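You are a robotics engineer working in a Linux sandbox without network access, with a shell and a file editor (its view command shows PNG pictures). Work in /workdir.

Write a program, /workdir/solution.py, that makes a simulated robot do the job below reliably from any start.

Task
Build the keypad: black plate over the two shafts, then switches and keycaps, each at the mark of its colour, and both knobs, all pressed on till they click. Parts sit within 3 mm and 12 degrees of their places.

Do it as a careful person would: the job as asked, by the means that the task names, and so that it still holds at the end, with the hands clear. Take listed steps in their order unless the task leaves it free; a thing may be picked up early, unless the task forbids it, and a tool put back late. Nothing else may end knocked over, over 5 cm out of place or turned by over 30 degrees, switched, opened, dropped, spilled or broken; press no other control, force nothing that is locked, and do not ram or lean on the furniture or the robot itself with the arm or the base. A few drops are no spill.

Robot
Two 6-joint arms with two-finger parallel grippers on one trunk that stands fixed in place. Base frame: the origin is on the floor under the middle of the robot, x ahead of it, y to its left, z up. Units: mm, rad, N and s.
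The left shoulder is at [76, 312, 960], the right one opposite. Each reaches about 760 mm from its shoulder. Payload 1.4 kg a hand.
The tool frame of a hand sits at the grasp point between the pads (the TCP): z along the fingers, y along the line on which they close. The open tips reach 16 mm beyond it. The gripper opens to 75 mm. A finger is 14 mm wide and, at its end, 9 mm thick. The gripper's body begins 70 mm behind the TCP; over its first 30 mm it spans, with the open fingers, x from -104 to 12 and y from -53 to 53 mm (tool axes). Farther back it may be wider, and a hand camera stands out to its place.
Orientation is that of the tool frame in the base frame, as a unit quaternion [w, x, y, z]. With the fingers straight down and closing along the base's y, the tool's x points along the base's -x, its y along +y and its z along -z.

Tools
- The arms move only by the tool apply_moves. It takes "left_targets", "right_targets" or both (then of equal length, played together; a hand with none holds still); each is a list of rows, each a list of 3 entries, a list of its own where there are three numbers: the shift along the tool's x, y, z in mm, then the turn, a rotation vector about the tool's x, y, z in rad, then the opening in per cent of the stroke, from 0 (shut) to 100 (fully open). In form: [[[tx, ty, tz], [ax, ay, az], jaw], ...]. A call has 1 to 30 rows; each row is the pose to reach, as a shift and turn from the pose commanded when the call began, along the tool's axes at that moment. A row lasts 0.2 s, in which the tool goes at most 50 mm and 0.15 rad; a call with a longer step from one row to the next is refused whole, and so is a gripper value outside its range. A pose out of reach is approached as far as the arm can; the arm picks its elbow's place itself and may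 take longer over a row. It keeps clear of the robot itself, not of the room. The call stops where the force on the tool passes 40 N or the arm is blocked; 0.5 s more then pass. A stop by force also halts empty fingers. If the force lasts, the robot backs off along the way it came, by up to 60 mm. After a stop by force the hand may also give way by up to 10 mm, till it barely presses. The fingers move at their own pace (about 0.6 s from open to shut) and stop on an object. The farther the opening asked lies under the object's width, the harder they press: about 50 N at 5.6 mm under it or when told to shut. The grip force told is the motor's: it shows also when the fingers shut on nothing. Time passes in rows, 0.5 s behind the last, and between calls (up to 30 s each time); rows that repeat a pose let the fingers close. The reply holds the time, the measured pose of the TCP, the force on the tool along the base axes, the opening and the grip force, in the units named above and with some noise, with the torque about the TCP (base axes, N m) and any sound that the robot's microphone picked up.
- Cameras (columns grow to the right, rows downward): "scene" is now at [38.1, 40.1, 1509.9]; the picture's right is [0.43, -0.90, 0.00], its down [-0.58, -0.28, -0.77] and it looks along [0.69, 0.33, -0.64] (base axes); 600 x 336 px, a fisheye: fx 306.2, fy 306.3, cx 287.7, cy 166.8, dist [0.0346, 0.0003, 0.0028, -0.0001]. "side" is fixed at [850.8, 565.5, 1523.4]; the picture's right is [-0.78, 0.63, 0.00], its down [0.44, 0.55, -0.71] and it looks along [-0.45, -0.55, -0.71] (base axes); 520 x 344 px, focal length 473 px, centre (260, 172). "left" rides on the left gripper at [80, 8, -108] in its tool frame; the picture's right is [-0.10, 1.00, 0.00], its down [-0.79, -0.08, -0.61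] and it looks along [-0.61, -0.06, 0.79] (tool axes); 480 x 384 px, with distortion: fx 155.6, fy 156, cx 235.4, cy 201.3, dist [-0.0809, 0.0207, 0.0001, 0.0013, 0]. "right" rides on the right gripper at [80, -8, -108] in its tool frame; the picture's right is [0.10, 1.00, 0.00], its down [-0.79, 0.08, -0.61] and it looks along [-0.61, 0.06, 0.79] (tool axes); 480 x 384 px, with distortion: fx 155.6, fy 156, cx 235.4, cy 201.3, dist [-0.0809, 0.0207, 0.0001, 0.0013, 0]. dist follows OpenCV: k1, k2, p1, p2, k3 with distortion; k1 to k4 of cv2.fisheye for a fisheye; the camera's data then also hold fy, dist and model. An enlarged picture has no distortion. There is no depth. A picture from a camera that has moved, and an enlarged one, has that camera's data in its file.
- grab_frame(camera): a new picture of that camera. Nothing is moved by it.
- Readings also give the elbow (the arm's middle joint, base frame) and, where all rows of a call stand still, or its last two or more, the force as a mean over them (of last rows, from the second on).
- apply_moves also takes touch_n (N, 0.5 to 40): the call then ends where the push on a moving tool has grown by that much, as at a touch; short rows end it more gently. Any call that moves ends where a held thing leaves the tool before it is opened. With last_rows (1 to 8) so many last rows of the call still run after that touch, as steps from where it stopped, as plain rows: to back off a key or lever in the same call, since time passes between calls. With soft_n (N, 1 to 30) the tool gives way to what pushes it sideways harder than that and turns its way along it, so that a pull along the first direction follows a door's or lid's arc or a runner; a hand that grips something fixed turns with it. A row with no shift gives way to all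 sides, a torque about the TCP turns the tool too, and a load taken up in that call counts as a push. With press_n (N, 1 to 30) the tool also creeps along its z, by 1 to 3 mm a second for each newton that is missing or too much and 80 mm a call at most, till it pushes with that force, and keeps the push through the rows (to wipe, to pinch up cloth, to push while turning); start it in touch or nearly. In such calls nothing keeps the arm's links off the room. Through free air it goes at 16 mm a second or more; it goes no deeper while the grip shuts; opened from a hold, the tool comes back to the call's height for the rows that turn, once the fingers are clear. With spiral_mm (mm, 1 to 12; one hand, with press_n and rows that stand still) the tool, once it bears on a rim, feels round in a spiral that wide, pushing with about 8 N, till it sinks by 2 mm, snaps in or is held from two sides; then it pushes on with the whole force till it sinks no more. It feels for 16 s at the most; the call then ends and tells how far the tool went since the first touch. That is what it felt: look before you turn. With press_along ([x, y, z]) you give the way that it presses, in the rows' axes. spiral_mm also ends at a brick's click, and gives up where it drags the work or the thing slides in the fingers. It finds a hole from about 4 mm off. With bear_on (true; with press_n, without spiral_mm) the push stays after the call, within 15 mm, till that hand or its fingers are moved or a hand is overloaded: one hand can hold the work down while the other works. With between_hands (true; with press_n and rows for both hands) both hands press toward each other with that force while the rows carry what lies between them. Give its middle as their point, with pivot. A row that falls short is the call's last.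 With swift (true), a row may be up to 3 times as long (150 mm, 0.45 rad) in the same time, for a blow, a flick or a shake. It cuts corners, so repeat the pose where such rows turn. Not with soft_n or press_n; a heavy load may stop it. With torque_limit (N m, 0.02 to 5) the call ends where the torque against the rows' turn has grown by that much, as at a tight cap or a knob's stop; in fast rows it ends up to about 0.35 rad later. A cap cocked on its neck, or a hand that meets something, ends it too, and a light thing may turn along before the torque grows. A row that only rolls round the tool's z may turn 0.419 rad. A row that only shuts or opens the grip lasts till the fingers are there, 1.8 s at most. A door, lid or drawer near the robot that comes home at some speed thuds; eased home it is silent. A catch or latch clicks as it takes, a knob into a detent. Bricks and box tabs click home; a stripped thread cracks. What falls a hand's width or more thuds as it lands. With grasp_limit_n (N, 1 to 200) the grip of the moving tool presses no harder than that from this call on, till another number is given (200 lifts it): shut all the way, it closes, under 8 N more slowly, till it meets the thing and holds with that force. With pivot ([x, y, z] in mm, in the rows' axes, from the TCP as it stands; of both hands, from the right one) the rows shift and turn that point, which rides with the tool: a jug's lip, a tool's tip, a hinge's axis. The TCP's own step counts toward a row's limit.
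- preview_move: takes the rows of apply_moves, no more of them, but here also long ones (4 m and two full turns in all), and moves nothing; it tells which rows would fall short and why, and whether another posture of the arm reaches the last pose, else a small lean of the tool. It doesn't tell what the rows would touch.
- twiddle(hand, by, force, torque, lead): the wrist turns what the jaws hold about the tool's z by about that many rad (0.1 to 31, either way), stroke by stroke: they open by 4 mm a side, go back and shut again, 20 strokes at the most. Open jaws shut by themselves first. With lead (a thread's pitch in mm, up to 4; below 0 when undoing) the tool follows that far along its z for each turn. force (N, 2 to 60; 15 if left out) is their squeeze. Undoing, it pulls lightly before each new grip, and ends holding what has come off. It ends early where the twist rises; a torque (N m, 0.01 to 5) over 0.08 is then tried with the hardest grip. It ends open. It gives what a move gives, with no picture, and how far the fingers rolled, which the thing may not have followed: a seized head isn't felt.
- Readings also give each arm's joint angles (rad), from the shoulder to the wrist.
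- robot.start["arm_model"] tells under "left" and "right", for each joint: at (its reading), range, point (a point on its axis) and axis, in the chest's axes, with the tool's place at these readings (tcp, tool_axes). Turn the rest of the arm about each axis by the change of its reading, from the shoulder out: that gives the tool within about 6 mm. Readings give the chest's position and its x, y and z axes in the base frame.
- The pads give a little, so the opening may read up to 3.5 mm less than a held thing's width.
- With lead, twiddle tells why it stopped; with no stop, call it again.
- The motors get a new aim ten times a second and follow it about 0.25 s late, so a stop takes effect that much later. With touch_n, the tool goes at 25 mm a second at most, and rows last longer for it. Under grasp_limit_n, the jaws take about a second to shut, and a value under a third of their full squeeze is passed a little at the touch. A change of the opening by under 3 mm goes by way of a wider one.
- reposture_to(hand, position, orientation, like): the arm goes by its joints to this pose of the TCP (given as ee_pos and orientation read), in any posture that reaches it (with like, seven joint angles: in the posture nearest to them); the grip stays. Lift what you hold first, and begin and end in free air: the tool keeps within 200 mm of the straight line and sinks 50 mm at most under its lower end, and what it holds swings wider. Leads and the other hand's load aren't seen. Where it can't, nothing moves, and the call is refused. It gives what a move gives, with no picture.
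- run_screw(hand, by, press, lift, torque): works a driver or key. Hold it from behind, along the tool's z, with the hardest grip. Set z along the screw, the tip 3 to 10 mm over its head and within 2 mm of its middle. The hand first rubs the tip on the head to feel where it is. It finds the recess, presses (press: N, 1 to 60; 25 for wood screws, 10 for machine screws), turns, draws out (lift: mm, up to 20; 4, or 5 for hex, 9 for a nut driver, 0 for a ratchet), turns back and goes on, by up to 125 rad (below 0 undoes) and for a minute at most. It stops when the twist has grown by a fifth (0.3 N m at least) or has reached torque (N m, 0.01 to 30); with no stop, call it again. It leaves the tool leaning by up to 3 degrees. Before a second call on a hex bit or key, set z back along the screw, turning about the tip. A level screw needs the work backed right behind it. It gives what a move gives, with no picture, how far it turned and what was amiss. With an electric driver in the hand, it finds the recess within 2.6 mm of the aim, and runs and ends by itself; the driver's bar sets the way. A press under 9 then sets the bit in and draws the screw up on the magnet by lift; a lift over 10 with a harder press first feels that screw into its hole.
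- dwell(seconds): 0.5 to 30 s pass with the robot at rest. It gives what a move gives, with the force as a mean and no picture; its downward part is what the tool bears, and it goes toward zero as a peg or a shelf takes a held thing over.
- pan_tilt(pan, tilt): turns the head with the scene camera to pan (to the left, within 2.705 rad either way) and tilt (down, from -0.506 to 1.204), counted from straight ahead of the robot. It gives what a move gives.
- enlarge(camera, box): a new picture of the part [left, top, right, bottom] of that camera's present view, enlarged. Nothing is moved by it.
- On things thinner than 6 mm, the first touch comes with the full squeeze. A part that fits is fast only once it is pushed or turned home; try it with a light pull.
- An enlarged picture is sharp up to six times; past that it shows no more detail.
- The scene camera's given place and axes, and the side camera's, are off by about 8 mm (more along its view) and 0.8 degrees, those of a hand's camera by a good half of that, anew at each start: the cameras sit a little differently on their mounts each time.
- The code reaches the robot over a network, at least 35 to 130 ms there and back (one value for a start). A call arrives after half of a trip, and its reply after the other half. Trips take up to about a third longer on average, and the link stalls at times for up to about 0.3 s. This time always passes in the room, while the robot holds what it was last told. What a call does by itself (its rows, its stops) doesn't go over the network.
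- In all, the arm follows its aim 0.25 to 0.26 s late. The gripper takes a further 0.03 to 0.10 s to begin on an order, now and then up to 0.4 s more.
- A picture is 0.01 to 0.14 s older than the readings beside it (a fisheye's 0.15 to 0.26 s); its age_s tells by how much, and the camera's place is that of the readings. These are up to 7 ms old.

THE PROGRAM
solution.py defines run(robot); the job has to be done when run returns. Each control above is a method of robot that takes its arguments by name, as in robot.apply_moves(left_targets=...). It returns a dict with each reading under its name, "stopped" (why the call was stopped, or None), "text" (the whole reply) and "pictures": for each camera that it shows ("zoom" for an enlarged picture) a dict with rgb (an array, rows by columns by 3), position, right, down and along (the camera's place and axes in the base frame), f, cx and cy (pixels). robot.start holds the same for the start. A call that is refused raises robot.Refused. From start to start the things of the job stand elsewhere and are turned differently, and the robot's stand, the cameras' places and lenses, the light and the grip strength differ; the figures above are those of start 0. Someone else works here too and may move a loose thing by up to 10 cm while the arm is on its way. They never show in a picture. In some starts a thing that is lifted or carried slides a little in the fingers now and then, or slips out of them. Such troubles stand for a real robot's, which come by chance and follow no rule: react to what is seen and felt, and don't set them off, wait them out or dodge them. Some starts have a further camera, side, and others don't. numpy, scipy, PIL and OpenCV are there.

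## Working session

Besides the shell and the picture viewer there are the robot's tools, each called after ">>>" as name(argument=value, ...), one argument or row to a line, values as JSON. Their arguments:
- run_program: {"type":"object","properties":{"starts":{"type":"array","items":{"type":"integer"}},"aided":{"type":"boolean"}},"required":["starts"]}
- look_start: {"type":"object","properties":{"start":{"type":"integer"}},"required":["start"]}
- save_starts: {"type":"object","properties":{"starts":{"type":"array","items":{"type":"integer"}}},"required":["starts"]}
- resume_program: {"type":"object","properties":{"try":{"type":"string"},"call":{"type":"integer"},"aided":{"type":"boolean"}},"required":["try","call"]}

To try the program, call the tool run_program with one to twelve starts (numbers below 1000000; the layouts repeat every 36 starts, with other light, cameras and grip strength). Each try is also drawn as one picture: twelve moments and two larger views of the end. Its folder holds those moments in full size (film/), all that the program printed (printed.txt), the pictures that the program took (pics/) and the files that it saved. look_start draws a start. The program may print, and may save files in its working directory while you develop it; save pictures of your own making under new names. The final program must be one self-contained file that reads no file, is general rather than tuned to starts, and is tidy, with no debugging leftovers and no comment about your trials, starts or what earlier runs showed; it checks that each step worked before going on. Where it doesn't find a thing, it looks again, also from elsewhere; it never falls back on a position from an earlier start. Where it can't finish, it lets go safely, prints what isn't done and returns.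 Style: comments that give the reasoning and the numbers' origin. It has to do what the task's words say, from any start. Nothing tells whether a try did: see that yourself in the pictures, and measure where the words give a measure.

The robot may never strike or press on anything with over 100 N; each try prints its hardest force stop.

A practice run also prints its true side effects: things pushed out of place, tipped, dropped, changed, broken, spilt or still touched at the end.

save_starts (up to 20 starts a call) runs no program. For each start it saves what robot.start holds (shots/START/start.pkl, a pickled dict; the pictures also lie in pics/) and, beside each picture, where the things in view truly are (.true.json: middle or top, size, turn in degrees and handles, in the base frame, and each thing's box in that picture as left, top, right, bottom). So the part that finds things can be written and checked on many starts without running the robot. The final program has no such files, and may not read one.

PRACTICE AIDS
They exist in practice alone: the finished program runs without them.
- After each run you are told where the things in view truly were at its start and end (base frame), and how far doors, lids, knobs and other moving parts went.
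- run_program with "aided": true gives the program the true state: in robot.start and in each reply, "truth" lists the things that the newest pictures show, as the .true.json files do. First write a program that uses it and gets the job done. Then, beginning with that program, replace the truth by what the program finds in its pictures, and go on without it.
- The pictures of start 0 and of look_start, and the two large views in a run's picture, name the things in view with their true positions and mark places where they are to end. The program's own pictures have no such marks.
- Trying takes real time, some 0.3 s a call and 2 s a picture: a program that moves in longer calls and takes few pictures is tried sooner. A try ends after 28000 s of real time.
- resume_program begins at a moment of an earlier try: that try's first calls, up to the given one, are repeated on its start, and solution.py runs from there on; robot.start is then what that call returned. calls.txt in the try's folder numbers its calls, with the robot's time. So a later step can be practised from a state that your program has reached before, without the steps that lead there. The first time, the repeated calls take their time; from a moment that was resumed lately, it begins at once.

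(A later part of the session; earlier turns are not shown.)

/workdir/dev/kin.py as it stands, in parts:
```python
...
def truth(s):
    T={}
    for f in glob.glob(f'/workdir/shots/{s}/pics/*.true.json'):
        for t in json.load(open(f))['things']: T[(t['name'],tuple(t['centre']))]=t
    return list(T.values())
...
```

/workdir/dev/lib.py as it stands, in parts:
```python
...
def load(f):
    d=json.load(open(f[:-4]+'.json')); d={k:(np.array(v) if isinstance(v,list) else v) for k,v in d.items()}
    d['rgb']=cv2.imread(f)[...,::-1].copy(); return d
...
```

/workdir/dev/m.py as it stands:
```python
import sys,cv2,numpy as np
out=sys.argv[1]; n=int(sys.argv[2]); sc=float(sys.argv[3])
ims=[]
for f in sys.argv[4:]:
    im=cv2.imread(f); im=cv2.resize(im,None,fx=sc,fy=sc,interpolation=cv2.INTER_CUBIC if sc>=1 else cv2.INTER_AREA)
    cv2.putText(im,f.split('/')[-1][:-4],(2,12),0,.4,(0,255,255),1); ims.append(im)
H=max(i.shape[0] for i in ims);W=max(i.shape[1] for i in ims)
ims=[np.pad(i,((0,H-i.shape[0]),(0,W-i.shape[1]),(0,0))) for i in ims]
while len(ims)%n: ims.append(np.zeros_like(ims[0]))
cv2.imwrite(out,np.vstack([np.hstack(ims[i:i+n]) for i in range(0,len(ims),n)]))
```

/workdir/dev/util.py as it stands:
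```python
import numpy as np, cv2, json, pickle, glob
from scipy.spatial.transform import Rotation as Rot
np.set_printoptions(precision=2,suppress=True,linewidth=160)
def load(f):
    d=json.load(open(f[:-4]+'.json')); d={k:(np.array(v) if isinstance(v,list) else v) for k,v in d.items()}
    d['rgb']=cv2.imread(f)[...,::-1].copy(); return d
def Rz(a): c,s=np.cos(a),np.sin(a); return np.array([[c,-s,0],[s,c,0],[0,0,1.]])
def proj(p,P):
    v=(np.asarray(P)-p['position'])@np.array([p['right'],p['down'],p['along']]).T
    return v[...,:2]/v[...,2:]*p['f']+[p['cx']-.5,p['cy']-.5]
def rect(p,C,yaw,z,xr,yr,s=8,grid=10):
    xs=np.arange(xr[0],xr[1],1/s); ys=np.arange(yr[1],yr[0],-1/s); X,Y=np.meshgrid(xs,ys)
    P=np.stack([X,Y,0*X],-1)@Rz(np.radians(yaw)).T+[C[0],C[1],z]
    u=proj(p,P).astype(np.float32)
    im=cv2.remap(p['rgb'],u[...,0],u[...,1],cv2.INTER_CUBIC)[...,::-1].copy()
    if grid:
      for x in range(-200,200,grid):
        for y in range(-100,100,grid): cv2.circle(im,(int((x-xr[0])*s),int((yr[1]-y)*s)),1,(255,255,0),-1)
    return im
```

```bash
cd /workdir && cat src/c_vision.py dev/lib.py dev/kin.py dev/base2.py
```

```text
# ------------------------------------------------------------------ pictures

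def ramp(values, low, high):
    return np.clip((values - low) / (high - low), 0, 1)


def likeness(rgb, paint):
    """How much colours look like a paint; it falls by about 1 across that paint's edge."""
    rgb = np.asarray(rgb, np.float32)
    if paint in ("pale", "pit"):
        # Wood and the four colours all lack one primary, white and steel do not.
        return (1.2 if paint == "pale" else -1.2) * np.log(rgb.min(-1).clip(0) + 15)
    if paint == "dark":
        # Low for black and for its grey sheen, high for wood even in shadow, and for white.
        return -1.5 * np.log((rgb[..., 0] - 0.6 * rgb[..., 2]).clip(0) + 12)
    hsv = cv2.cvtColor(rgb.reshape(-1, 1, 3).clip(0, 255) / 255, cv2.COLOR_RGB2HSV).reshape(rgb.shape)
    hue, saturation = (hsv[..., 0] + 60) % 360 - 60, hsv[..., 1]
    # Hue outlasts shade and glare. The wood's is 25 to 31 degrees and the warm-lit white's
    # saturation up to 0.32, which sets the bounds for red and yellow.
    rise, fall, least = {"red": ((-30, -15), (19, 12), 0.35), "yellow": ((30, 38), (75, 62), 0.35),
                         "green": ((60, 85), (185, 165), 0.15), "blue": ((180, 200), (270, 250), 0.1)}[paint]
    return (ramp(hue, *rise) * ramp(hue, *fall) * ramp(saturation, least, least + 0.15)
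            * ramp(hsv[..., 2], 0.04, 0.1))


class View:
    """An enlarged (so undistorted) picture and the pose of its camera."""

    def __init__(self, picture, pose):
        self.rgb = cv2.GaussianBlur(picture["rgb"].astype(np.float32), (0, 0), 0.6)
        self.focal = picture["f"]
        self.centre = np.array([picture["cx"], picture["cy"]]) - 0.5
        self.size = np.array(self.rgb.shape[1::-1])
        self.pose = pose
        self.eye = pose[:3, 3]

    def pixels(self, points):
        local = carry(inverse(self.pose), points)
        return local[..., :2] / np.maximum(local[..., 2:], 1) * self.focal + self.centre

    def shows(self, points, border=0):
        pixels = self.pixels(points)
        return ((pixels >= border) & (pixels <= self.size - 1 - border)).all(-1)

    def on_level(self, pixels, z):
        """Where the rays through these pixels meet the level plane at height z."""
        flat = (np.asarray(pixels, float) - self.centre) / self.focal
        rays = np.concatenate([flat, np.ones(flat.shape[:-1] + (1,))], -1) @ self.pose[:3, :3].T
        return self.eye + rays * (z - self.eye[2]) / np.minimum(rays[..., 2:], -1e-3)

    def colours(self, pixels):
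        return np.stack([map_coordinates(self.rgb[..., k], [pixels[..., 1], pixels[..., 0]],
                                         order=1, mode="nearest") for k in range(3)], -1)

    def blobs(self, paint, z, least, most):
        """The middles, at height z, of the patches of a paint that span least to most mm2."""
        if paint == "pale":
            brightest = self.rgb.max(-1)
            mask = (self.rgb.min(-1) > 0.52 * brightest) & (brightest > 70)
        else:
            mask = likeness(self.rgb, paint) > 0.6
        mask = cv2.morphologyEx(mask.astype(np.uint8), cv2.MORPH_OPEN, np.ones((2, 2)))
        found = []
        for contour in cv2.findContours(mask, cv2.RETR_LIST, cv2.CHAIN_APPROX_SIMPLE)[0]:
            hull = cv2.convexHull(contour)
            moments = cv2.moments(hull)
            if moments["m00"] < 12 or cv2.contourArea(contour, oriented=True) > 0:
                continue
            point = self.on_level(np.array([moments["m10"], moments["m01"]]) / moments["m00"], z)
            sight = point - self.eye
            depth = sight @ self.pose[:3, 2]
            pixel_area = (depth / self.focal) ** 2 * depth / np.linalg.norm(sight)
            area = (moments["m00"] + cv2.arcLength(hull, True) / 2) * pixel_area
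            if least < area < most:
                found.append(point)
        return found


def crossings(planes, starts, ways):
    """The stretch (first, last) of each line start + t * way that lies in a convex block."""
    heights = starts @ planes[:, :3].T + planes[:, 3]
    slopes = ways @ planes[:, :3].T
    times = -heights / np.where(abs(slopes) < 1e-9, 1e-9, slopes)
    entering = slopes < -1e-9
    return np.where(entering, times, -np.inf).max(1), np.where(entering, np.inf, times).min(1)


def outline(shape, pose, view, others):
    """The shape's edge points that the view should show, and the outward direction at each."""
    points, tangents, first, second, paints, owners = shape.edges
    eye = carry(inverse(pose), view.eye)
    sights = unit(eye - points)
    chosen = np.flatnonzero((((sights * first).sum(1) > 0) != ((sights * second).sum(1) > 0))
                            & view.shows(carry(pose, points), 4))
    outward = unit(np.cross(tangents[chosen], sights[chosen]))
    outward *= np.sign((outward * (first + second)[chosen]).sum(1))[:, None]
    clear = np.ones(len(chosen), bool)
    for other, other_pose in [(shape, pose), *others]:
        relative = inverse(other_pose) @ pose
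        for side in (-0.7, 0.7):
            starts = carry(relative, points[chosen] + side * outward)
            ways = unit(carry(relative, eye) - starts)
            for k, (planes, paint) in enumerate(zip(other.blocks, other.paints)):
                enter, leave = crossings(planes, starts, ways)
                hit = (enter < leave) & ~((other_pose is pose) & (owners[chosen] == k))
                # Hidden behind that block, or lost against it for having the same paint.
                clear &= ~(hit & ((leave > 1.0) | ((side > 0) & (paints[chosen] == paint))))
    return chosen[clear], outward[clear]


def find_edges(shape, pose, view, others, reach):
    """Seeks each outline point's edge within reach (mm) across it.

    Gives the points (shape's frame), the normals of the planes through the camera and the
    edges found (base frame), each point's mm per pixel, and how distinct its edge is."""
    chosen, outward = outline(shape, pose, view, others)
    points, tangents, paints = shape.edges[0][chosen], shape.edges[1][chosen], shape.edges[4][chosen]
    if not len(chosen):
        return points, points, np.zeros(0), np.zeros(0)
    pixels = view.pixels(carry(pose, points))
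    along = unit(view.pixels(carry(pose, points + 0.1 * tangents)) - pixels)
    across = along[:, ::-1] * (1, -1)
    across *= np.sign((across * (view.pixels(carry(pose, points + 0.1 * outward)) - pixels)).sum(1))[:, None]
    scales = (carry(pose, points) - view.eye) @ view.pose[:3, 2] / view.focal
    limits = np.maximum(reach / scales, 2.0)
    steps = np.arange(-np.ceil(limits.max()) - 4, np.ceil(limits.max()) + 4.1, 0.5)
    lines = pixels[:, None] + across[:, None] * steps[:, None]
    profiles = np.mean([view.colours(lines + k * along[:, None]) for k in (-1.5, 0, 1.5)], 0)
    likes = np.zeros(profiles.shape[:2])
    for paint in set(paints):
        likes[paints == paint] = likeness(profiles[paints == paint], paint)
    falls, middles = likes[:, 4:-12] - likes[:, 12:-4], steps[8:-8]
    nearness = 1 - 0.4 * (middles / limits[:, None]) ** 2
    best = np.where(nearness >= 0.6, np.tanh(1.3 * falls) * nearness, -9).argmax(1)
    rows = np.arange(len(best))[:, None]
    # The edge lies where the colour changes fastest; that is free of the paints' thresholds.
    window = best[:, None] + 8 + np.arange(-4, 5)
    contrast = unit(profiles[rows, window[:, :1] - 1] - profiles[rows, window[:, -1:] + 1])
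    slopes = ((profiles[rows, window - 1] - profiles[rows, window + 1]) * contrast).sum(-1)
    weights = (slopes - 0.5 * slopes.max(1, keepdims=True)).clip(1e-6)
    found = pixels + across * ((steps[window] * weights).sum(1) / weights.sum(1))[:, None]
    rays = np.c_[(found - view.centre) / view.focal, np.ones(len(found))]
    normals = unit(np.cross(rays, np.c_[along, np.zeros(len(found))])) @ view.pose[:3, :3].T
    return points, normals, scales, ramp(falls[rows[:, 0], best], 0.12, 0.45)


def track(shape, guess, views, others, spread, reaches):
    """Fits a shape's pose to the views' edges, searching ever more narrowly.

    spread is how far the guess may be off (three turns, three shifts, in the shape's frame).
    Gives the pose and the share of the outline that then lies on edges."""
    pose, share = guess, 0.0
    stiffness = 1 / np.asarray(spread, float) ** 2
    for reach in reaches:
        found = [find_edges(shape, pose, view, others, reach) for view in views]
        points, normals, scales, distinct = (np.concatenate(column) for column in zip(*found))
        if len(points) < 8:
            return pose, 0.0
        eyes = np.concatenate([np.tile(view.eye, (len(edges[0]), 1)) for view, edges in zip(views, found)])
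        # Neighbouring points err alike, so each is trusted to 0.25 mm or a pixel only.
        noise = np.hypot(0.25, scales)
        for _ in range(5):
            misses = ((carry(pose, points) - eyes) * normals).sum(1)
            local = normals @ pose[:3, :3]
            slopes = np.c_[np.cross(points, local), local]
            weights = distinct / noise ** 2 / (1 + (misses / np.maximum(reach / 3, 0.7 * scales)) ** 2)
            step = np.linalg.solve(slopes.T * weights @ slopes + np.diag(stiffness),
                                   -slopes.T @ (weights * misses) - stiffness * to_vector(inverse(guess) @ pose))
            pose = pose @ from_vector(step)
        share = np.mean(distinct * (abs(misses) < np.maximum(0.35, scales)))
    return pose, share

import glob,json,pickle,os
for _f in sorted(glob.glob('/workdir/src/[a-y]_*.py')): exec(compile(open(_f).read(),_f,'exec'))
np.set_printoptions(precision=2,suppress=True,linewidth=160)
def load(f):
    d=json.load(open(f[:-4]+'.json')); d={k:(np.array(v) if isinstance(v,list) else v) for k,v in d.items()}
    d['rgb']=cv2.imread(f)[...,::-1].copy(); return d
def campose(p):
    T=shift(*p['position']); T[:3,:3]=Rotation.from_matrix(np.array([p['right'],p['down'],p['along']]).T).as_matrix(); return T
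def draw(view,shape,pose,others=(),crop=None,sc=3,txt=''):
    im=cv2.resize(view.rgb.clip(0,255).astype(np.uint8)[...,::-1],None,fx=sc,fy=sc,interpolation=cv2.INTER_CUBIC); im=(255*(im/255)**.75).astype(np.uint8)
    P,N,S,D=find_edges(shape,pose,view,others,.7)
    W=carry(pose,P); m=((W-view.eye)*N).sum(1)
    for w,n,mm,d in zip(W,N,m,D):
        u=(view.pixels(w)+.5)*sc; cv2.circle(im,tuple(u.astype(int).tolist()),1,(255,255,0),-1)
        if d>.3: u=(view.pixels(w-n*mm)+.5)*sc; cv2.circle(im,tuple(u.astype(int).tolist()),1,(255,0,255) if abs(mm)>.3 else (0,255,0),-1)
    if crop:
        c=(view.pixels(carry(pose,shape.corners.mean(0)))*sc).astype(int); im=np.pad(im,((crop,crop),(crop,crop),(0,0))); c=np.clip(c,0,np.array(im.shape[1::-1])-2*crop); im=im[c[1]:c[1]+2*crop,c[0]:c[0]+2*crop].copy()
    cv2.putText(im,txt,(2,12),0,.45,(255,255,255),1)
    return im
def mont(ims,n,f='/workdir/dev/a.png'):
    H=max(i.shape[0] for i in ims);W=max(i.shape[1] for i in ims)
    ims=[np.pad(i,((0,H-i.shape[0]),(0,W-i.shape[1]),(0,0))) for i in ims]
    while len(ims)%n: ims.append(np.zeros_like(ims[0]))
    cv2.imwrite(f,np.vstack([np.hstack(ims[i:i+n]) for i in range(0,len(ims),n)]))
import numpy as np, pickle, json, glob
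from scipy.spatial.transform import Rotation as Rot
def Rz(a): c,s=np.cos(a),np.sin(a); return np.array([[c,-s,0],[s,c,0],[0,0,1.]])
def Ry(a): c,s=np.cos(a),np.sin(a); return np.array([[c,0,s],[0,1,0],[-s,0,c]])
def toolR(head,tilt): return Rz(head)@Ry(-tilt)@np.diag([-1.,1,-1])
def fk(m,q):
    R=np.eye(3);t=np.zeros(3)
    for a,p,q0,qq in zip(m['axis'],m['point'],m['at'],q):
        a=np.array(a);p=np.array(p)
        if not a.any(): continue
        Q=Rot.from_rotvec(a/np.linalg.norm(a)*(qq-q0)).as_matrix()
        t=t+R@(p-Q@p);R=R@Q
    return R@np.array(m['tcp'])+t+[0,0,960],R@np.array(m['tool_axes']).T
def ik(side,p,R):
    b=np.array([60,300*side,960.])
    W=p-166.6*R[:,2]-44*R[:,0]-b
    az=np.arctan2(W[1],W[0]); e=np.array([np.cos(az),np.sin(az),0]); n=np.array([-e[1],e[0],0])
    z=R[:,2]; yaw=np.arcsin(z@n); ang=np.arctan2(z@e,z[2])%(2*np.pi)
    u=np.array([np.sin(ang),np.cos(ang)])
    w=np.array([W@e-20,W[2]])-73.6*u
    d=np.linalg.norm(w); L1,L2=264,252.3
    slack=L1+L2-d
    c=np.clip((d*d-L1*L1-L2*L2)/(2*L1*L2),-1,1); el=np.arccos(c)
    q1=np.arctan2(w[0],w[1])-np.arctan2(L2*np.sin(el),L1+L2*np.cos(el))
    q3=el+.2402;q4=ang-q1-q3
    a5=np.cos(ang)*e-np.sin(ang)*np.array([0,0,1.])
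    roll=np.arctan2(np.cross(a5,R[:,0])@z,a5@R[:,0])
    return np.array([az,q1,q3,q4,yaw,roll]),slack
def truth(s):
    T={}
    for f in glob.glob(f'/workdir/shots/{s}/pics/*.true.json'):
        for t in json.load(open(f))['things']: T[(t['name'],tuple(t['centre']))]=t
    return list(T.values())
if __name__=='__main__':
    d=pickle.load(open('shots/0/start.pkl','rb'))
    for h,sd in(('left',1),('right',-1)):
      for q in ([0.159, 0.946, 0.0, 0.942, 1.258, 1.573, 0.161],[.3,.5,0,1.2,.7,1.2,1.]):
        p,R=fk(d['arm_model'][h],q); print(h,q,p.round(1),ik(sd,p,R))
    def mint(sd,p,heads,ext=10,hov=25):
        for t in range(0,60,1):
            for hd in heads:
                R=toolR(hd,np.radians(t)); ok=True
                for dz in(0,hov):
                    q,s=ik(sd,np.array(p)+[0,0,dz]-ext*R[:,2],R)
                    ok&= s>8 and q[3]<1.48 and abs(q[5])<1.95 and q[2]<2.95
                if ok: return t
        return 99
    for s in range(36):
        T=truth(s); c=[t for t in T if t['name']=='keypad case'][0]; y=np.radians(c['yaw']); a=np.array([np.cos(y),np.sin(y),0]); C=np.array(c['centre'])
        o=f'{s:2d} '
        for sd in(1,-1):
            o+='LR'[sd<0]+' plate %2d'%mint(sd,C,[y,y+np.pi])
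            o+=' along '+','.join('%2d'%mint(sd,C+a*k+[0,0,8],[y,y+np.pi]) for k in(-39,39))
            o+=' across '+','.join('%2d'%mint(sd,C+a*k+[0,0,8],[y+np.pi/2,y-np.pi/2]) for k in(-39,39))
            o+=' knob '+','.join('%2d'%mint(sd,C+a*k+[0,0,15],np.radians(np.arange(-180,180,15))) for k in(-75,75))+' | '
        print(o)
        o='     '
        for t in sorted(T,key=lambda t:t['name'].split()[-1]):
            if t['name'].split()[-1] in('switch','keycap','knob','plate'):
                y=np.radians(t['yaw']); hs=y+np.arange(4)*np.pi/2 if 'knob' not in t['name'] else np.radians(np.arange(-180,180,15))
                if 'plate' in t['name']: hs=[y,y+np.pi]
                o+=t['name'].split()[-1][:3]+'%2d/%2d '%tuple(mint(sd,t['centre'],hs) for sd in(1,-1))
        print(o)
import numpy as np, cv2, time, pickle
from scipy.spatial.transform import Rotation as Rot
np.set_printoptions(precision=2,suppress=True,linewidth=160)
def qR(q): return Rot.from_quat([q[1],q[2],q[3],q[0]]).as_matrix()
def Rz(a): c,s=np.cos(a),np.sin(a); return np.array([[c,-s,0],[s,c,0],[0,0,1.]])
def Ry(a): c,s=np.cos(a),np.sin(a); return np.array([[c,0,s],[0,1,0],[-s,0,c]])
def toolR(head,tilt): return Rz(np.radians(head))@Ry(-np.radians(tilt))@np.diag([-1.,1,-1])
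class X:
    def __init__(s,robot):
        s.robot=robot; s.r=robot.start; s.jaw={'left':100,'right':100}; s.log=[]
        s.T={}
        for t in s.r.get('truth',[]): s.T.setdefault(t['name'],t)
        s.cams={k:v for k,v in s.r['pictures'].items()}
    def call(s,name,**k):
        r=getattr(s.robot,name)(**k)
        s.log.append((name,k,{a:b for a,b in r.items() if a!='pictures'}))
        if 'left_ee_pos' in r: s.r=r
        return r
    def pose(s,h): return np.array(s.r[h+'_ee_pos']),qR(s.r[h+'_orientation'])
    def rel(s,h,d,a=(0,0,0),jaw=None,n=None,hold=0,**k):
        R0=s.pose(h)[1]; d=R0.T@np.array(d,float); a=R0.T@np.array(a,float)
        if jaw is not None: s.jaw[h]=jaw
        n=n or int(max(1,np.ceil(np.linalg.norm(d)/35),np.ceil(np.linalg.norm(a)/.12)))
        rows=[[list(d*i/n),list(a*i/n),s.jaw[h]] for i in list(range(1,n+1))+[n]*hold]
        r=s.call('apply_moves',**{h+'_targets':rows},**k)
        ex={a:b for a,b in r.items() if not any(a.endswith(e) for e in('_pos','orientation','_force','torque','width','angles','elbow','z of','position','axes','tilt','truth','pictures','text','clock','mean force')) and b is not None}
        if ex: s.say('   !!',ex)
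        return r
    def go(s,h,p,R,it=1,**k):
        for i in range(it):
            p0,R0=s.pose(h)
            r=s.rel(h,np.array(p)-p0,Rot.from_matrix(R@R0.T).as_rotvec(),**k)
        p0,R0=s.pose(h)
        s.say('go',len(s.log),h,np.array(p),'err',p0-p,np.degrees(Rot.from_matrix(R0@R.T).as_rotvec()),'F',r[h+'_wrist_force'],'w',r[h+'_grip_width'])
        return r
    def px(s,cam,P):
        c=s.cams[cam]
        if cam in('left','right'):
            p,R=s.pose(cam); sg=1 if cam=='left' else -1
            pos=p+R@[80,8*sg,-108]; M=np.array([[-.097*sg,.995,0],[-.789,-.077*sg,-.609],[-.606,-.059*sg,.793]])@R.T
        else: pos=c['position'];M=np.array([c['right'],c['down'],c['along']])
        v=M@(np.array(P)-pos)
        return np.array([c['cx'],c['cy']])+c['f']*v[:2]/v[2]
    def zoom(s,cam,P,z):
        H,W=s.cams[cam]['rgb'].shape[:2]; u=s.px(cam,P); w,h=W/z/2,H/z/2
        u=np.clip(u,[w,h],[W-w,H-h])
        r=s.call('enlarge',camera=cam,box=[int(round(v)) for v in(u[0]-w,u[1]-h,u[0]+w,u[1]+h)])
        return r['pictures']['zoom']
    def save(s): pickle.dump(s.log,open('log.pkl','wb'))
    def say(s,*a): print(*a,file=open('log.txt','a'))
import numpy as np, pickle, json, glob
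from scipy.spatial.transform import Rotation as Rot
def Rz(a): c,s=np.cos(a),np.sin(a); return np.array([[c,-s,0],[s,c,0],[0,0,1.]])
def Ry(a): c,s=np.cos(a),np.sin(a); return np.array([[c,0,s],[0,1,0],[-s,0,c]])
def fk(m,q):
    R=np.eye(3);t=np.zeros(3)
    for a,p,q0,qq in zip(m['axis'],m['point'],m['at'],q):
        a=np.array(a);p=np.array(p)
        if not a.any(): continue
        Q=Rot.from_rotvec(a/np.linalg.norm(a)*(qq-q0)).as_matrix()
        t=t+R@(p-Q@p);R=R@Q
    return R@np.array(m['tcp'])+t+[0,0,960],R@np.array(m['tool_axes']).T
def ik(side,p,R):
    b=np.array([60,300*side,960.])
    W=p-166.6*R[:,2]-44*R[:,0]-b
    az=np.arctan2(W[1],W[0]); e=np.array([np.cos(az),np.sin(az),0]); n=np.array([-e[1],e[0],0])
    z=R[:,2]; yaw=np.arcsin(z@n); ang=np.arctan2(z@e,z[2])%(2*np.pi)
    u=np.array([np.sin(ang),np.cos(ang)])
    w=np.array([W@e-20,W[2]])-73.6*u
    d=np.linalg.norm(w); L1,L2=264,252.3
    slack=L1+L2-d
    c=np.clip((d*d-L1*L1-L2*L2)/(2*L1*L2),-1,1); el=np.arccos(c)
    q1=np.arctan2(w[0],w[1])-np.arctan2(L2*np.sin(el),L1+L2*np.cos(el))
    q3=el+.2402;q4=ang-q1-q3
    a5=np.cos(ang)*e-np.sin(ang)*np.array([0,0,1.])
    roll=np.arctan2(np.cross(a5,R[:,0])@z,a5@R[:,0])
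    return np.array([az,q1,q3,q4,yaw,roll]),slack
```

View /workdir/start0/pics/000_scene.png

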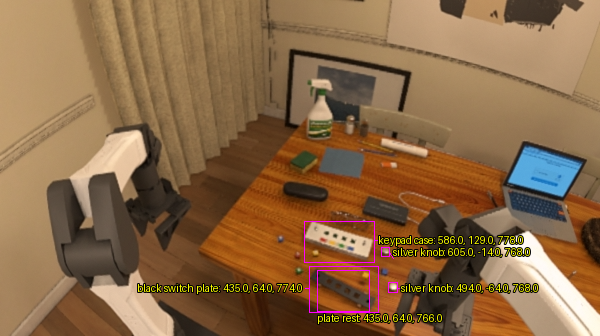

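View /workdir/dev/a.png

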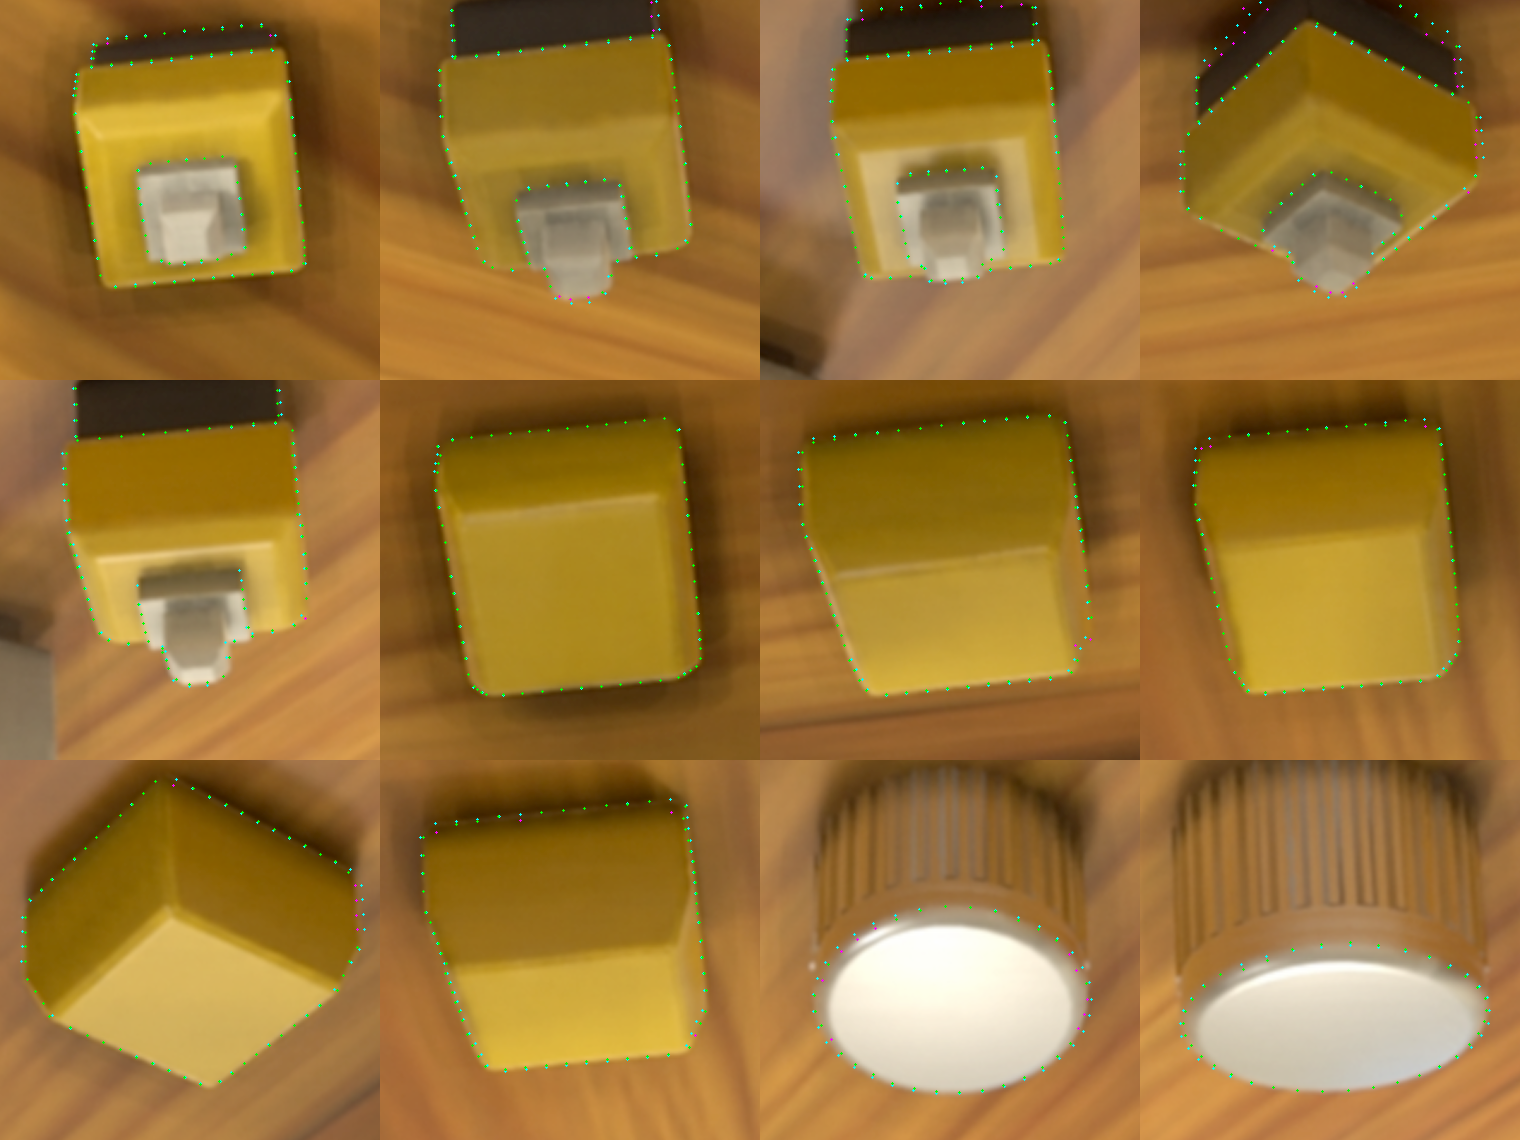

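```bash
cd /workdir && cat dev/t9.py; sed -n 52,200p solution.py; python3 -c "
import json
d=json.load(open('shots/3/pics/000_scene.true.json')) if False else None
import glob
print(glob.glob('shots/3/pics/*'))
import sys; sys.path.insert(0,'dev')
from kin import truth
for t in truth(3): print({k:v for k,v in t.items() if k!='box'})
"
```

```text
from lib import *
import time
fs=sorted(glob.glob('../runs/007_start3/pics/*zoom.png'))[:12]; ims=[]
for i,f in enumerate(fs):
    p=load(f); v=View(p,campose(p)); sh,paint,z=(switch_shape('yellow'),'yellow',12) if i<5 else (keycap_shape('yellow'),'yellow',6) if i<10 else (knob_shape(),'pale',15.5)
    b=v.blobs(paint,760+z,100,520); t=time.time()
    b=min(b,key=lambda b:np.linalg.norm(v.pixels(b)-[240,192]))
    T,q=max((track(sh,upright(b-[0,0,z],y),[v],[],[.03,.03,1,10,10,8],(3,2,1,.6)) for y in np.arange(4)*np.pi/8),key=lambda r:r[1])
    print(T[:3,3],yaw_of(T)/DEG,q,time.time()-t); ims.append(draw(v,sh,T,crop=190,sc=2.4))
mont(ims,4)
from scipy.spatial.transform import Rotation as Rot
def Rz(a): c,s=np.cos(a),np.sin(a); return np.array([[c,-s,0],[s,c,0],[0,0,1.]])
def Ry(a): c,s=np.cos(a),np.sin(a); return np.array([[c,0,s],[0,1,0],[-s,0,c]])
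def fk(m,q):
    R=np.eye(3);t=np.zeros(3)
    for a,p,q0,qq in zip(m['axis'],m['point'],m['at'],q):
        a=np.array(a);p=np.array(p)
        if not a.any(): continue
        Q=Rot.from_rotvec(a/np.linalg.norm(a)*(qq-q0)).as_matrix()
        t=t+R@(p-Q@p);R=R@Q
    return R@np.array(m['tcp'])+t+[0,0,960],R@np.array(m['tool_axes']).T
def ik(side,p,R):
    b=np.array([60,300*side,960.])
    W=p-166.6*R[:,2]-44*R[:,0]-b
    az=np.arctan2(W[1],W[0]); e=np.array([np.cos(az),np.sin(az),0]); n=np.array([-e[1],e[0],0])
    z=R[:,2]; yaw=np.arcsin(z@n); ang=np.arctan2(z@e,z[2])%(2*np.pi)
    u=np.array([np.sin(ang),np.cos(ang)])
    w=np.array([W@e-20,W[2]])-73.6*u
    d=np.linalg.norm(w); L1,L2=264,252.3
    slack=L1+L2-d
    c=np.clip((d*d-L1*L1-L2*L2)/(2*L1*L2),-1,1); el=np.arccos(c)
    q1=np.arctan2(w[0],w[1])-np.arctan2(L2*np.sin(el),L1+L2*np.cos(el))
    q3=el+.2402;q4=ang-q1-q3
    a5=np.cos(ang)*e-np.sin(ang)*np.array([0,0,1.])
    roll=np.arctan2(np.cross(a5,R[:,0])@z,a5@R[:,0])
    return np.array([az,q1,q3,q4,yaw,roll]),slack
def run(robot):
    x=X(robot)
    C=np.array(x.T['keypad case']['centre'])
    x.go('right',[250,-450,1000],toolR(0,20))
    for name,views in (('yellow key switch',((40,0),(40,30),(-50,15),(-5,25),(-50,35))),('yellow keycap',((0,0),(0,30),(-90,15),(-45,25),(-90,35))),('silver knob',((-50,20),(-50,35)))):
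        P=np.array(x.T[name]['centre'])
        for hd,tl in views:
            x.go('left',P+[0,0,70],toolR(hd,tl))
            x.go('left',P+[0,0,32],toolR(hd,tl),it=2,hold=1)
            x.zoom('left',P,6)
            x.rel('left',[0,0,40])
    for j in (100,60,30,0):
        x.rel('left',[0,0,0],jaw=j,hold=4)
        p,R=x.pose('left'); x.zoom('left',p+R@[0,0,10],4 if j>50 else 6)
    # dip repeatability
    h='left'
    def dip(d,mode):
        p,R=x.pose(h); d=np.array(d,float)
        e=p-[60,300,0]; e[2]=0; e/=np.linalg.norm(e); n=np.array([-e[1],e[0],0]); up=np.array([0,0,1.])
        if mode==0: W=[(d,0),(d,0)]
        if mode==1: W=[(d+up*8,0),(d+up*8,0),(d+up*5,0),(d+up*2.5,0),(d,0),(d,0)]
        if mode==2: W=[(d+up*8+n*4,1),(d+up*8+n*4,1),(d+up*5+n*2,.5),(d+up*2.5+n*.5,.1),(d,0),(d,0)]
        if mode==3: W=[(d+(up*5+n*3+e*2)*k,k) for k in(1,-.8,.64,-.5,.4,-.3,.2,-.1,0,0)]
        rows=[[list(R.T@w),list(R.T@(e+up+n*.5)*.015*k),x.jaw[h]] for w,k in W]
        x.call('apply_moves',left_targets=rows)
    rng=np.random.default_rng(0)
    for pos,hd,tl in((C+[0,0,70],0,20),([560,130,850],0,28)):
      x.go(h,pos,toolR(hd,tl),it=2)
      for mode in range(4):
        E=[];F=[]
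        for k in range(3):
            tgt=np.array(pos)+rng.normal(0,2,3); e=[]
            for it in range(3):
                dip(tgt-x.pose(h)[0],mode); e.append(x.pose(h)[0]-tgt)
            p=x.pose(h)[0]; x.rel(h,[0,0,-5],n=4); f=x.pose(h)[0]-p
            x.say('mode',mode,*e,'descent',f)
    x.save()
['shots/3/pics/000_scene.png', 'shots/3/pics/000_left.json', 'shots/3/pics/000_left.png', 'shots/3/pics/000_side.true.json', 'shots/3/pics/000_scene.json', 'shots/3/pics/000_scene.true.json', 'shots/3/pics/000_right.true.json', 'shots/3/pics/000_right.png', 'shots/3/pics/000_left.true.json', 'shots/3/pics/000_side.json', 'shots/3/pics/000_right.json', 'shots/3/pics/000_side.png']
{'name': 'keypad case', 'centre': [427.0, 67.0, 778.0], 'size': [196.0, 66.0, 36.0], 'yaw': -87.0, 'tilt': 0, 'foot_top_z': [760.0, 796.0]}
{'name': 'black switch plate', 'centre': [291.0, 51.0, 774.0], 'size': [184.0, 36.0, 4.0], 'yaw': -85.0, 'tilt': 0, 'foot_top_z': [772.0, 776.0]}
{'name': 'red key switch', 'centre': [344.0, 142.0, 771.0], 'size': [16.0, 16.0, 21.0], 'yaw': 88.0, 'tilt': 0, 'foot_top_z': [760.0, 781.0]}
{'name': 'yellow key switch', 'centre': [445.0, 199.0, 771.0], 'size': [16.0, 16.0, 21.0], 'yaw': 40.0, 'tilt': 0, 'foot_top_z': [760.0, 781.0]}
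{'name': 'green key switch', 'centre': [319.0, 275.0, 771.0], 'size': [16.0, 16.0, 21.0], 'yaw': 121.0, 'tilt': 0, 'foot_top_z': [760.0, 781.0]}
{'name': 'blue key switch', 'centre': [285.0, 204.0, 771.0], 'size': [16.0, 16.0, 21.0], 'yaw': 35.0, 'tilt': 0, 'foot_top_z': [760.0, 781.0]}
{'name': 'red keycap', 'centre': [322.0, -87.0, 765.0], 'size': [18.0, 18.0, 11.0], 'yaw': -130.0, 'tilt': 0, 'foot_top_z': [760.0, 771.0]}
{'name': 'yellow keycap', 'centre': [352.0, 43.0, 765.0], 'size': [18.0, 18.0, 11.0], 'yaw': -90.0, 'tilt': 0, 'foot_top_z': [760.0, 771.0]}
{'name': 'green keycap', 'centre': [374.0, -137.0, 765.0], 'size': [18.0, 18.0, 11.0], 'yaw': 15.0, 'tilt': 0, 'foot_top_z': [760.0, 771.0]}
{'name': 'blue keycap', 'centre': [555.0, -138.0, 765.0], 'size': [18.0, 18.0, 11.0], 'yaw': -58.0, 'tilt': 0, 'foot_top_z': [760.0, 771.0]}
{'name': 'silver knob', 'centre': [492.0, -80.0, 768.0], 'size': [22.0, 22.0, 16.0], 'yaw': 106.0, 'tilt': 0, 'foot_top_z': [760.0, 776.0]}
{'name': 'silver knob', 'centre': [409.0, -199.0, 768.0], 'size': [22.0, 22.0, 16.0], 'yaw': 9.0, 'tilt': 0, 'foot_top_z': [760.0, 776.0]}
{'name': 'plate rest', 'centre': [291.0, 51.0, 766.0], 'size': [130.0, 48.0, 12.0], 'yaw': -85.0, 'tilt': 0, 'foot_top_z': [760.0, 772.0]}
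{'name': 'folded glasses', 'centre': [528.0, 70.0, 781.0], 'size': [138.0, 50.0, 41.0], 'yaw': -86.0, 'tilt': 0, 'foot_top_z': [760.0, 801.0]}
{'name': 'glasses case', 'centre': [580.0, 250.0, 780.0], 'size': [159.0, 64.0, 40.0], 'yaw': -80.0, 'tilt': 1, 'foot_top_z': [759.0, 801.0]}
{'name': 'power bank', 'centre': [615.0, -30.0, 772.0], 'size': [150.0, 75.0, 24.0], 'yaw': -90.0, 'tilt': 0, 'foot_top_z': [760.0, 784.0]}
```

```bash
cd /workdir && ls runs/007_start3/pics/*zoom.png | tail -4 && python3 dev/m.py dev/a.png 2 1.5 $(ls runs/007_start3/pics/*zoom.png | tail -4) && cat runs/007_start3/pics/$(ls runs/007_start3/pics | grep zoom.json | tail -1); cat dev/t8.py; cat dev/t3.py
```

```text
runs/007_start3/pics/075_zoom.png
runs/007_start3/pics/078_zoom.png
runs/007_start3/pics/080_zoom.png
runs/007_start3/pics/082_zoom.png
{"position": [415.8, 23.1, 879.1], "right": [0.8141, 0.5783, 0.0521], "down": [0.1398, -0.2823, 0.9491], "along": [0.5636, -0.7654, -0.3107], "f": 923.3, "cx": 242.9, "cy": 247.9, "age_s": 0.107}from util import *
log=pickle.load(open('../runs/005_start3/log.pkl','rb')); files=sorted(glob.glob('../runs/005_start3/pics/*zoom.png')); idx=[i for i,l in enumerate(log) if l[0]=='enlarge']
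def qR(q): return Rot.from_quat([q[1],q[2],q[3],q[0]]).as_matrix()
ims=[]
for k,y in ((9,14),(10,14)):
    f,i=files[k],idx[k]; p=load(f); r=[l[2] for l in log[:i] if l[0]=='apply_moves'][-1]; R=qR(r['left_orientation']); t=np.array(r['left_ee_pos'])
    s=4 if k==9 else 4; xs=np.arange(-110,130,1/s); zs=np.arange(-150,50,1/s); X,Z=np.meshgrid(xs,zs)
    y=14*np.sign((R.T@(p['position']-t))[1])
    u=proj(p,np.stack([X,0*X+y,Z],-1)@R.T+t).astype(np.float32)
    im=cv2.remap(p['rgb'],u[...,0],u[...,1],cv2.INTER_CUBIC)[...,::-1].copy(); im=(255*(im/255)**.5).astype(np.uint8)
    for x in range(-110,130,10):
        for z in range(-150,50,10): cv2.circle(im,((x+110)*s,(z+150)*s),2 if x==0 or z==0 else 1,(255,255,0),-1)
    ims.append(im)
cv2.imwrite('a.png',np.hstack(ims))
from util import *
from kin import fk,ik
from scipy.optimize import least_squares
D=pickle.load(open('poses.pkl','rb'))
def T(R,t): M=np.eye(4);M[:3,:3]=R;M[:3,3]=t;return M
def E(v): return T(Rot.from_rotvec(v[:3]).as_matrix(),v[3:])
def qR(q): return Rot.from_quat([q[1],q[2],q[3],q[0]]).as_matrix()
def chain(m,q):
    R=np.eye(3);t=np.array([0,0,960.]);A=[];P=[]
    for a,p,q0,qq in zip(m['axis'],m['point'],m['at'],q):
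        a=np.array(a);p=np.array(p)
        if not a.any(): continue
        a=a/np.linalg.norm(a);A.append(R@a);P.append(R@p+t)
        Q=Rot.from_rotvec(a*(qq-q0)).as_matrix(); t=t+R@(p-Q@p);R=R@Q
    return np.array(A),np.array(P)
for run,L in D.items():
    log=pickle.load(open(f'../runs/{run}/log.pkl','rb')); st=pickle.load(open(f'../runs/{run}/start.pkl','rb'))
    c=[t for t in st['truth'] if t['name']=='keypad case'][0]
    Tc=T(Rz(np.radians(c['yaw'])),c['centre'][:2]+[776])
    files=sorted(glob.glob(f'../runs/{run}/pics/*zoom.png')); idx=[i for i,l in enumerate(log) if l[0]=='enlarge']
    for h in('left','right'):
        rows=[]
        for f,p,v in L:
            i=idx[files.index(f)]
            if log[i][1]['camera']!=h: continue
            r=log[i-1][2]; q=np.array(r[h+'_joint angles']); qp=np.array(log[i-3][2].get(h+'_joint angles',q))
            Rr=Rot.from_matrix(np.array([p['right'],p['down'],p['along']]).T).as_matrix()
            read=T(Rr,p['position']); true=Tc@np.linalg.inv(E(v))
            rows.append((q,read,true,chain(st['arm_model'][h],q),np.sign(q-qp),T(qR(r[h+'_orientation']),r[h+'_ee_pos'])))
        print(run,h,len(rows))
        e=np.array([np.r_[np.degrees(Rot.from_matrix(t[:3,:3]@r[:3,:3].T).as_rotvec()),(t@np.linalg.inv(r)@tool)[:3,3]-tool[:3,3]] for q,r,t,_,_,tool in rows])
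        print('  raw mean',e.mean(0),'sd',e.std(0))
        for mode in(0,1,2):
            def res(x,full=False):
                out=[]
                for q,r,t,(A,P),sg,tool in rows:
                    dq=x[:6].copy()
                    if mode>0:
                        com=tool[:3,3]-140*tool[:3,2]-40*tool[:3,0]
                        tau=np.array([np.cross(com-P[j],[0,0,-1.])@A[j] for j in range(6)])/300
                        dq=dq+tau*x[15:21]
                    if mode>1: dq=dq+np.delete(sg,2)*x[21:27]
                    M=np.eye(4)
                    for j in range(6):
                        Q=Rot.from_rotvec(A[j]*dq[j]).as_matrix(); M=M@T(Q,P[j]-Q@P[j])
                    pr=M@r@E(x[6:12]); tt=T(np.eye(3),Tc[:3,3])@E([0,0,x[12],x[13],x[14],0])@T(np.eye(3),-Tc[:3,3])@t
                    out.append(np.r_[np.degrees(Rot.from_matrix(tt[:3,:3]@pr[:3,:3].T).as_rotvec()),((tt@[0,0,150,1])-(pr@[0,0,150,1]))[:3]])
                out=np.array(out)
                if full: return out
                return np.r_[(out*[3,3,3,1,1,1]).ravel(),x[:6]/.05,x[6:9]/.005,x[9:12]/4,x[12]/.005,x[13:15]/.3,x[15:]/.05]
            x=least_squares(res,np.zeros(27),loss='soft_l1').x; o=res(x,True)
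            print('  m',mode,'res',o.std(0),'dq',np.degrees(x[:6]),'cam',np.degrees(x[6:9]),x[9:12], ('\n        g '+str(np.degrees(x[15:21]))+' bl '+str(np.degrees(x[21:]))) if mode else '')
```

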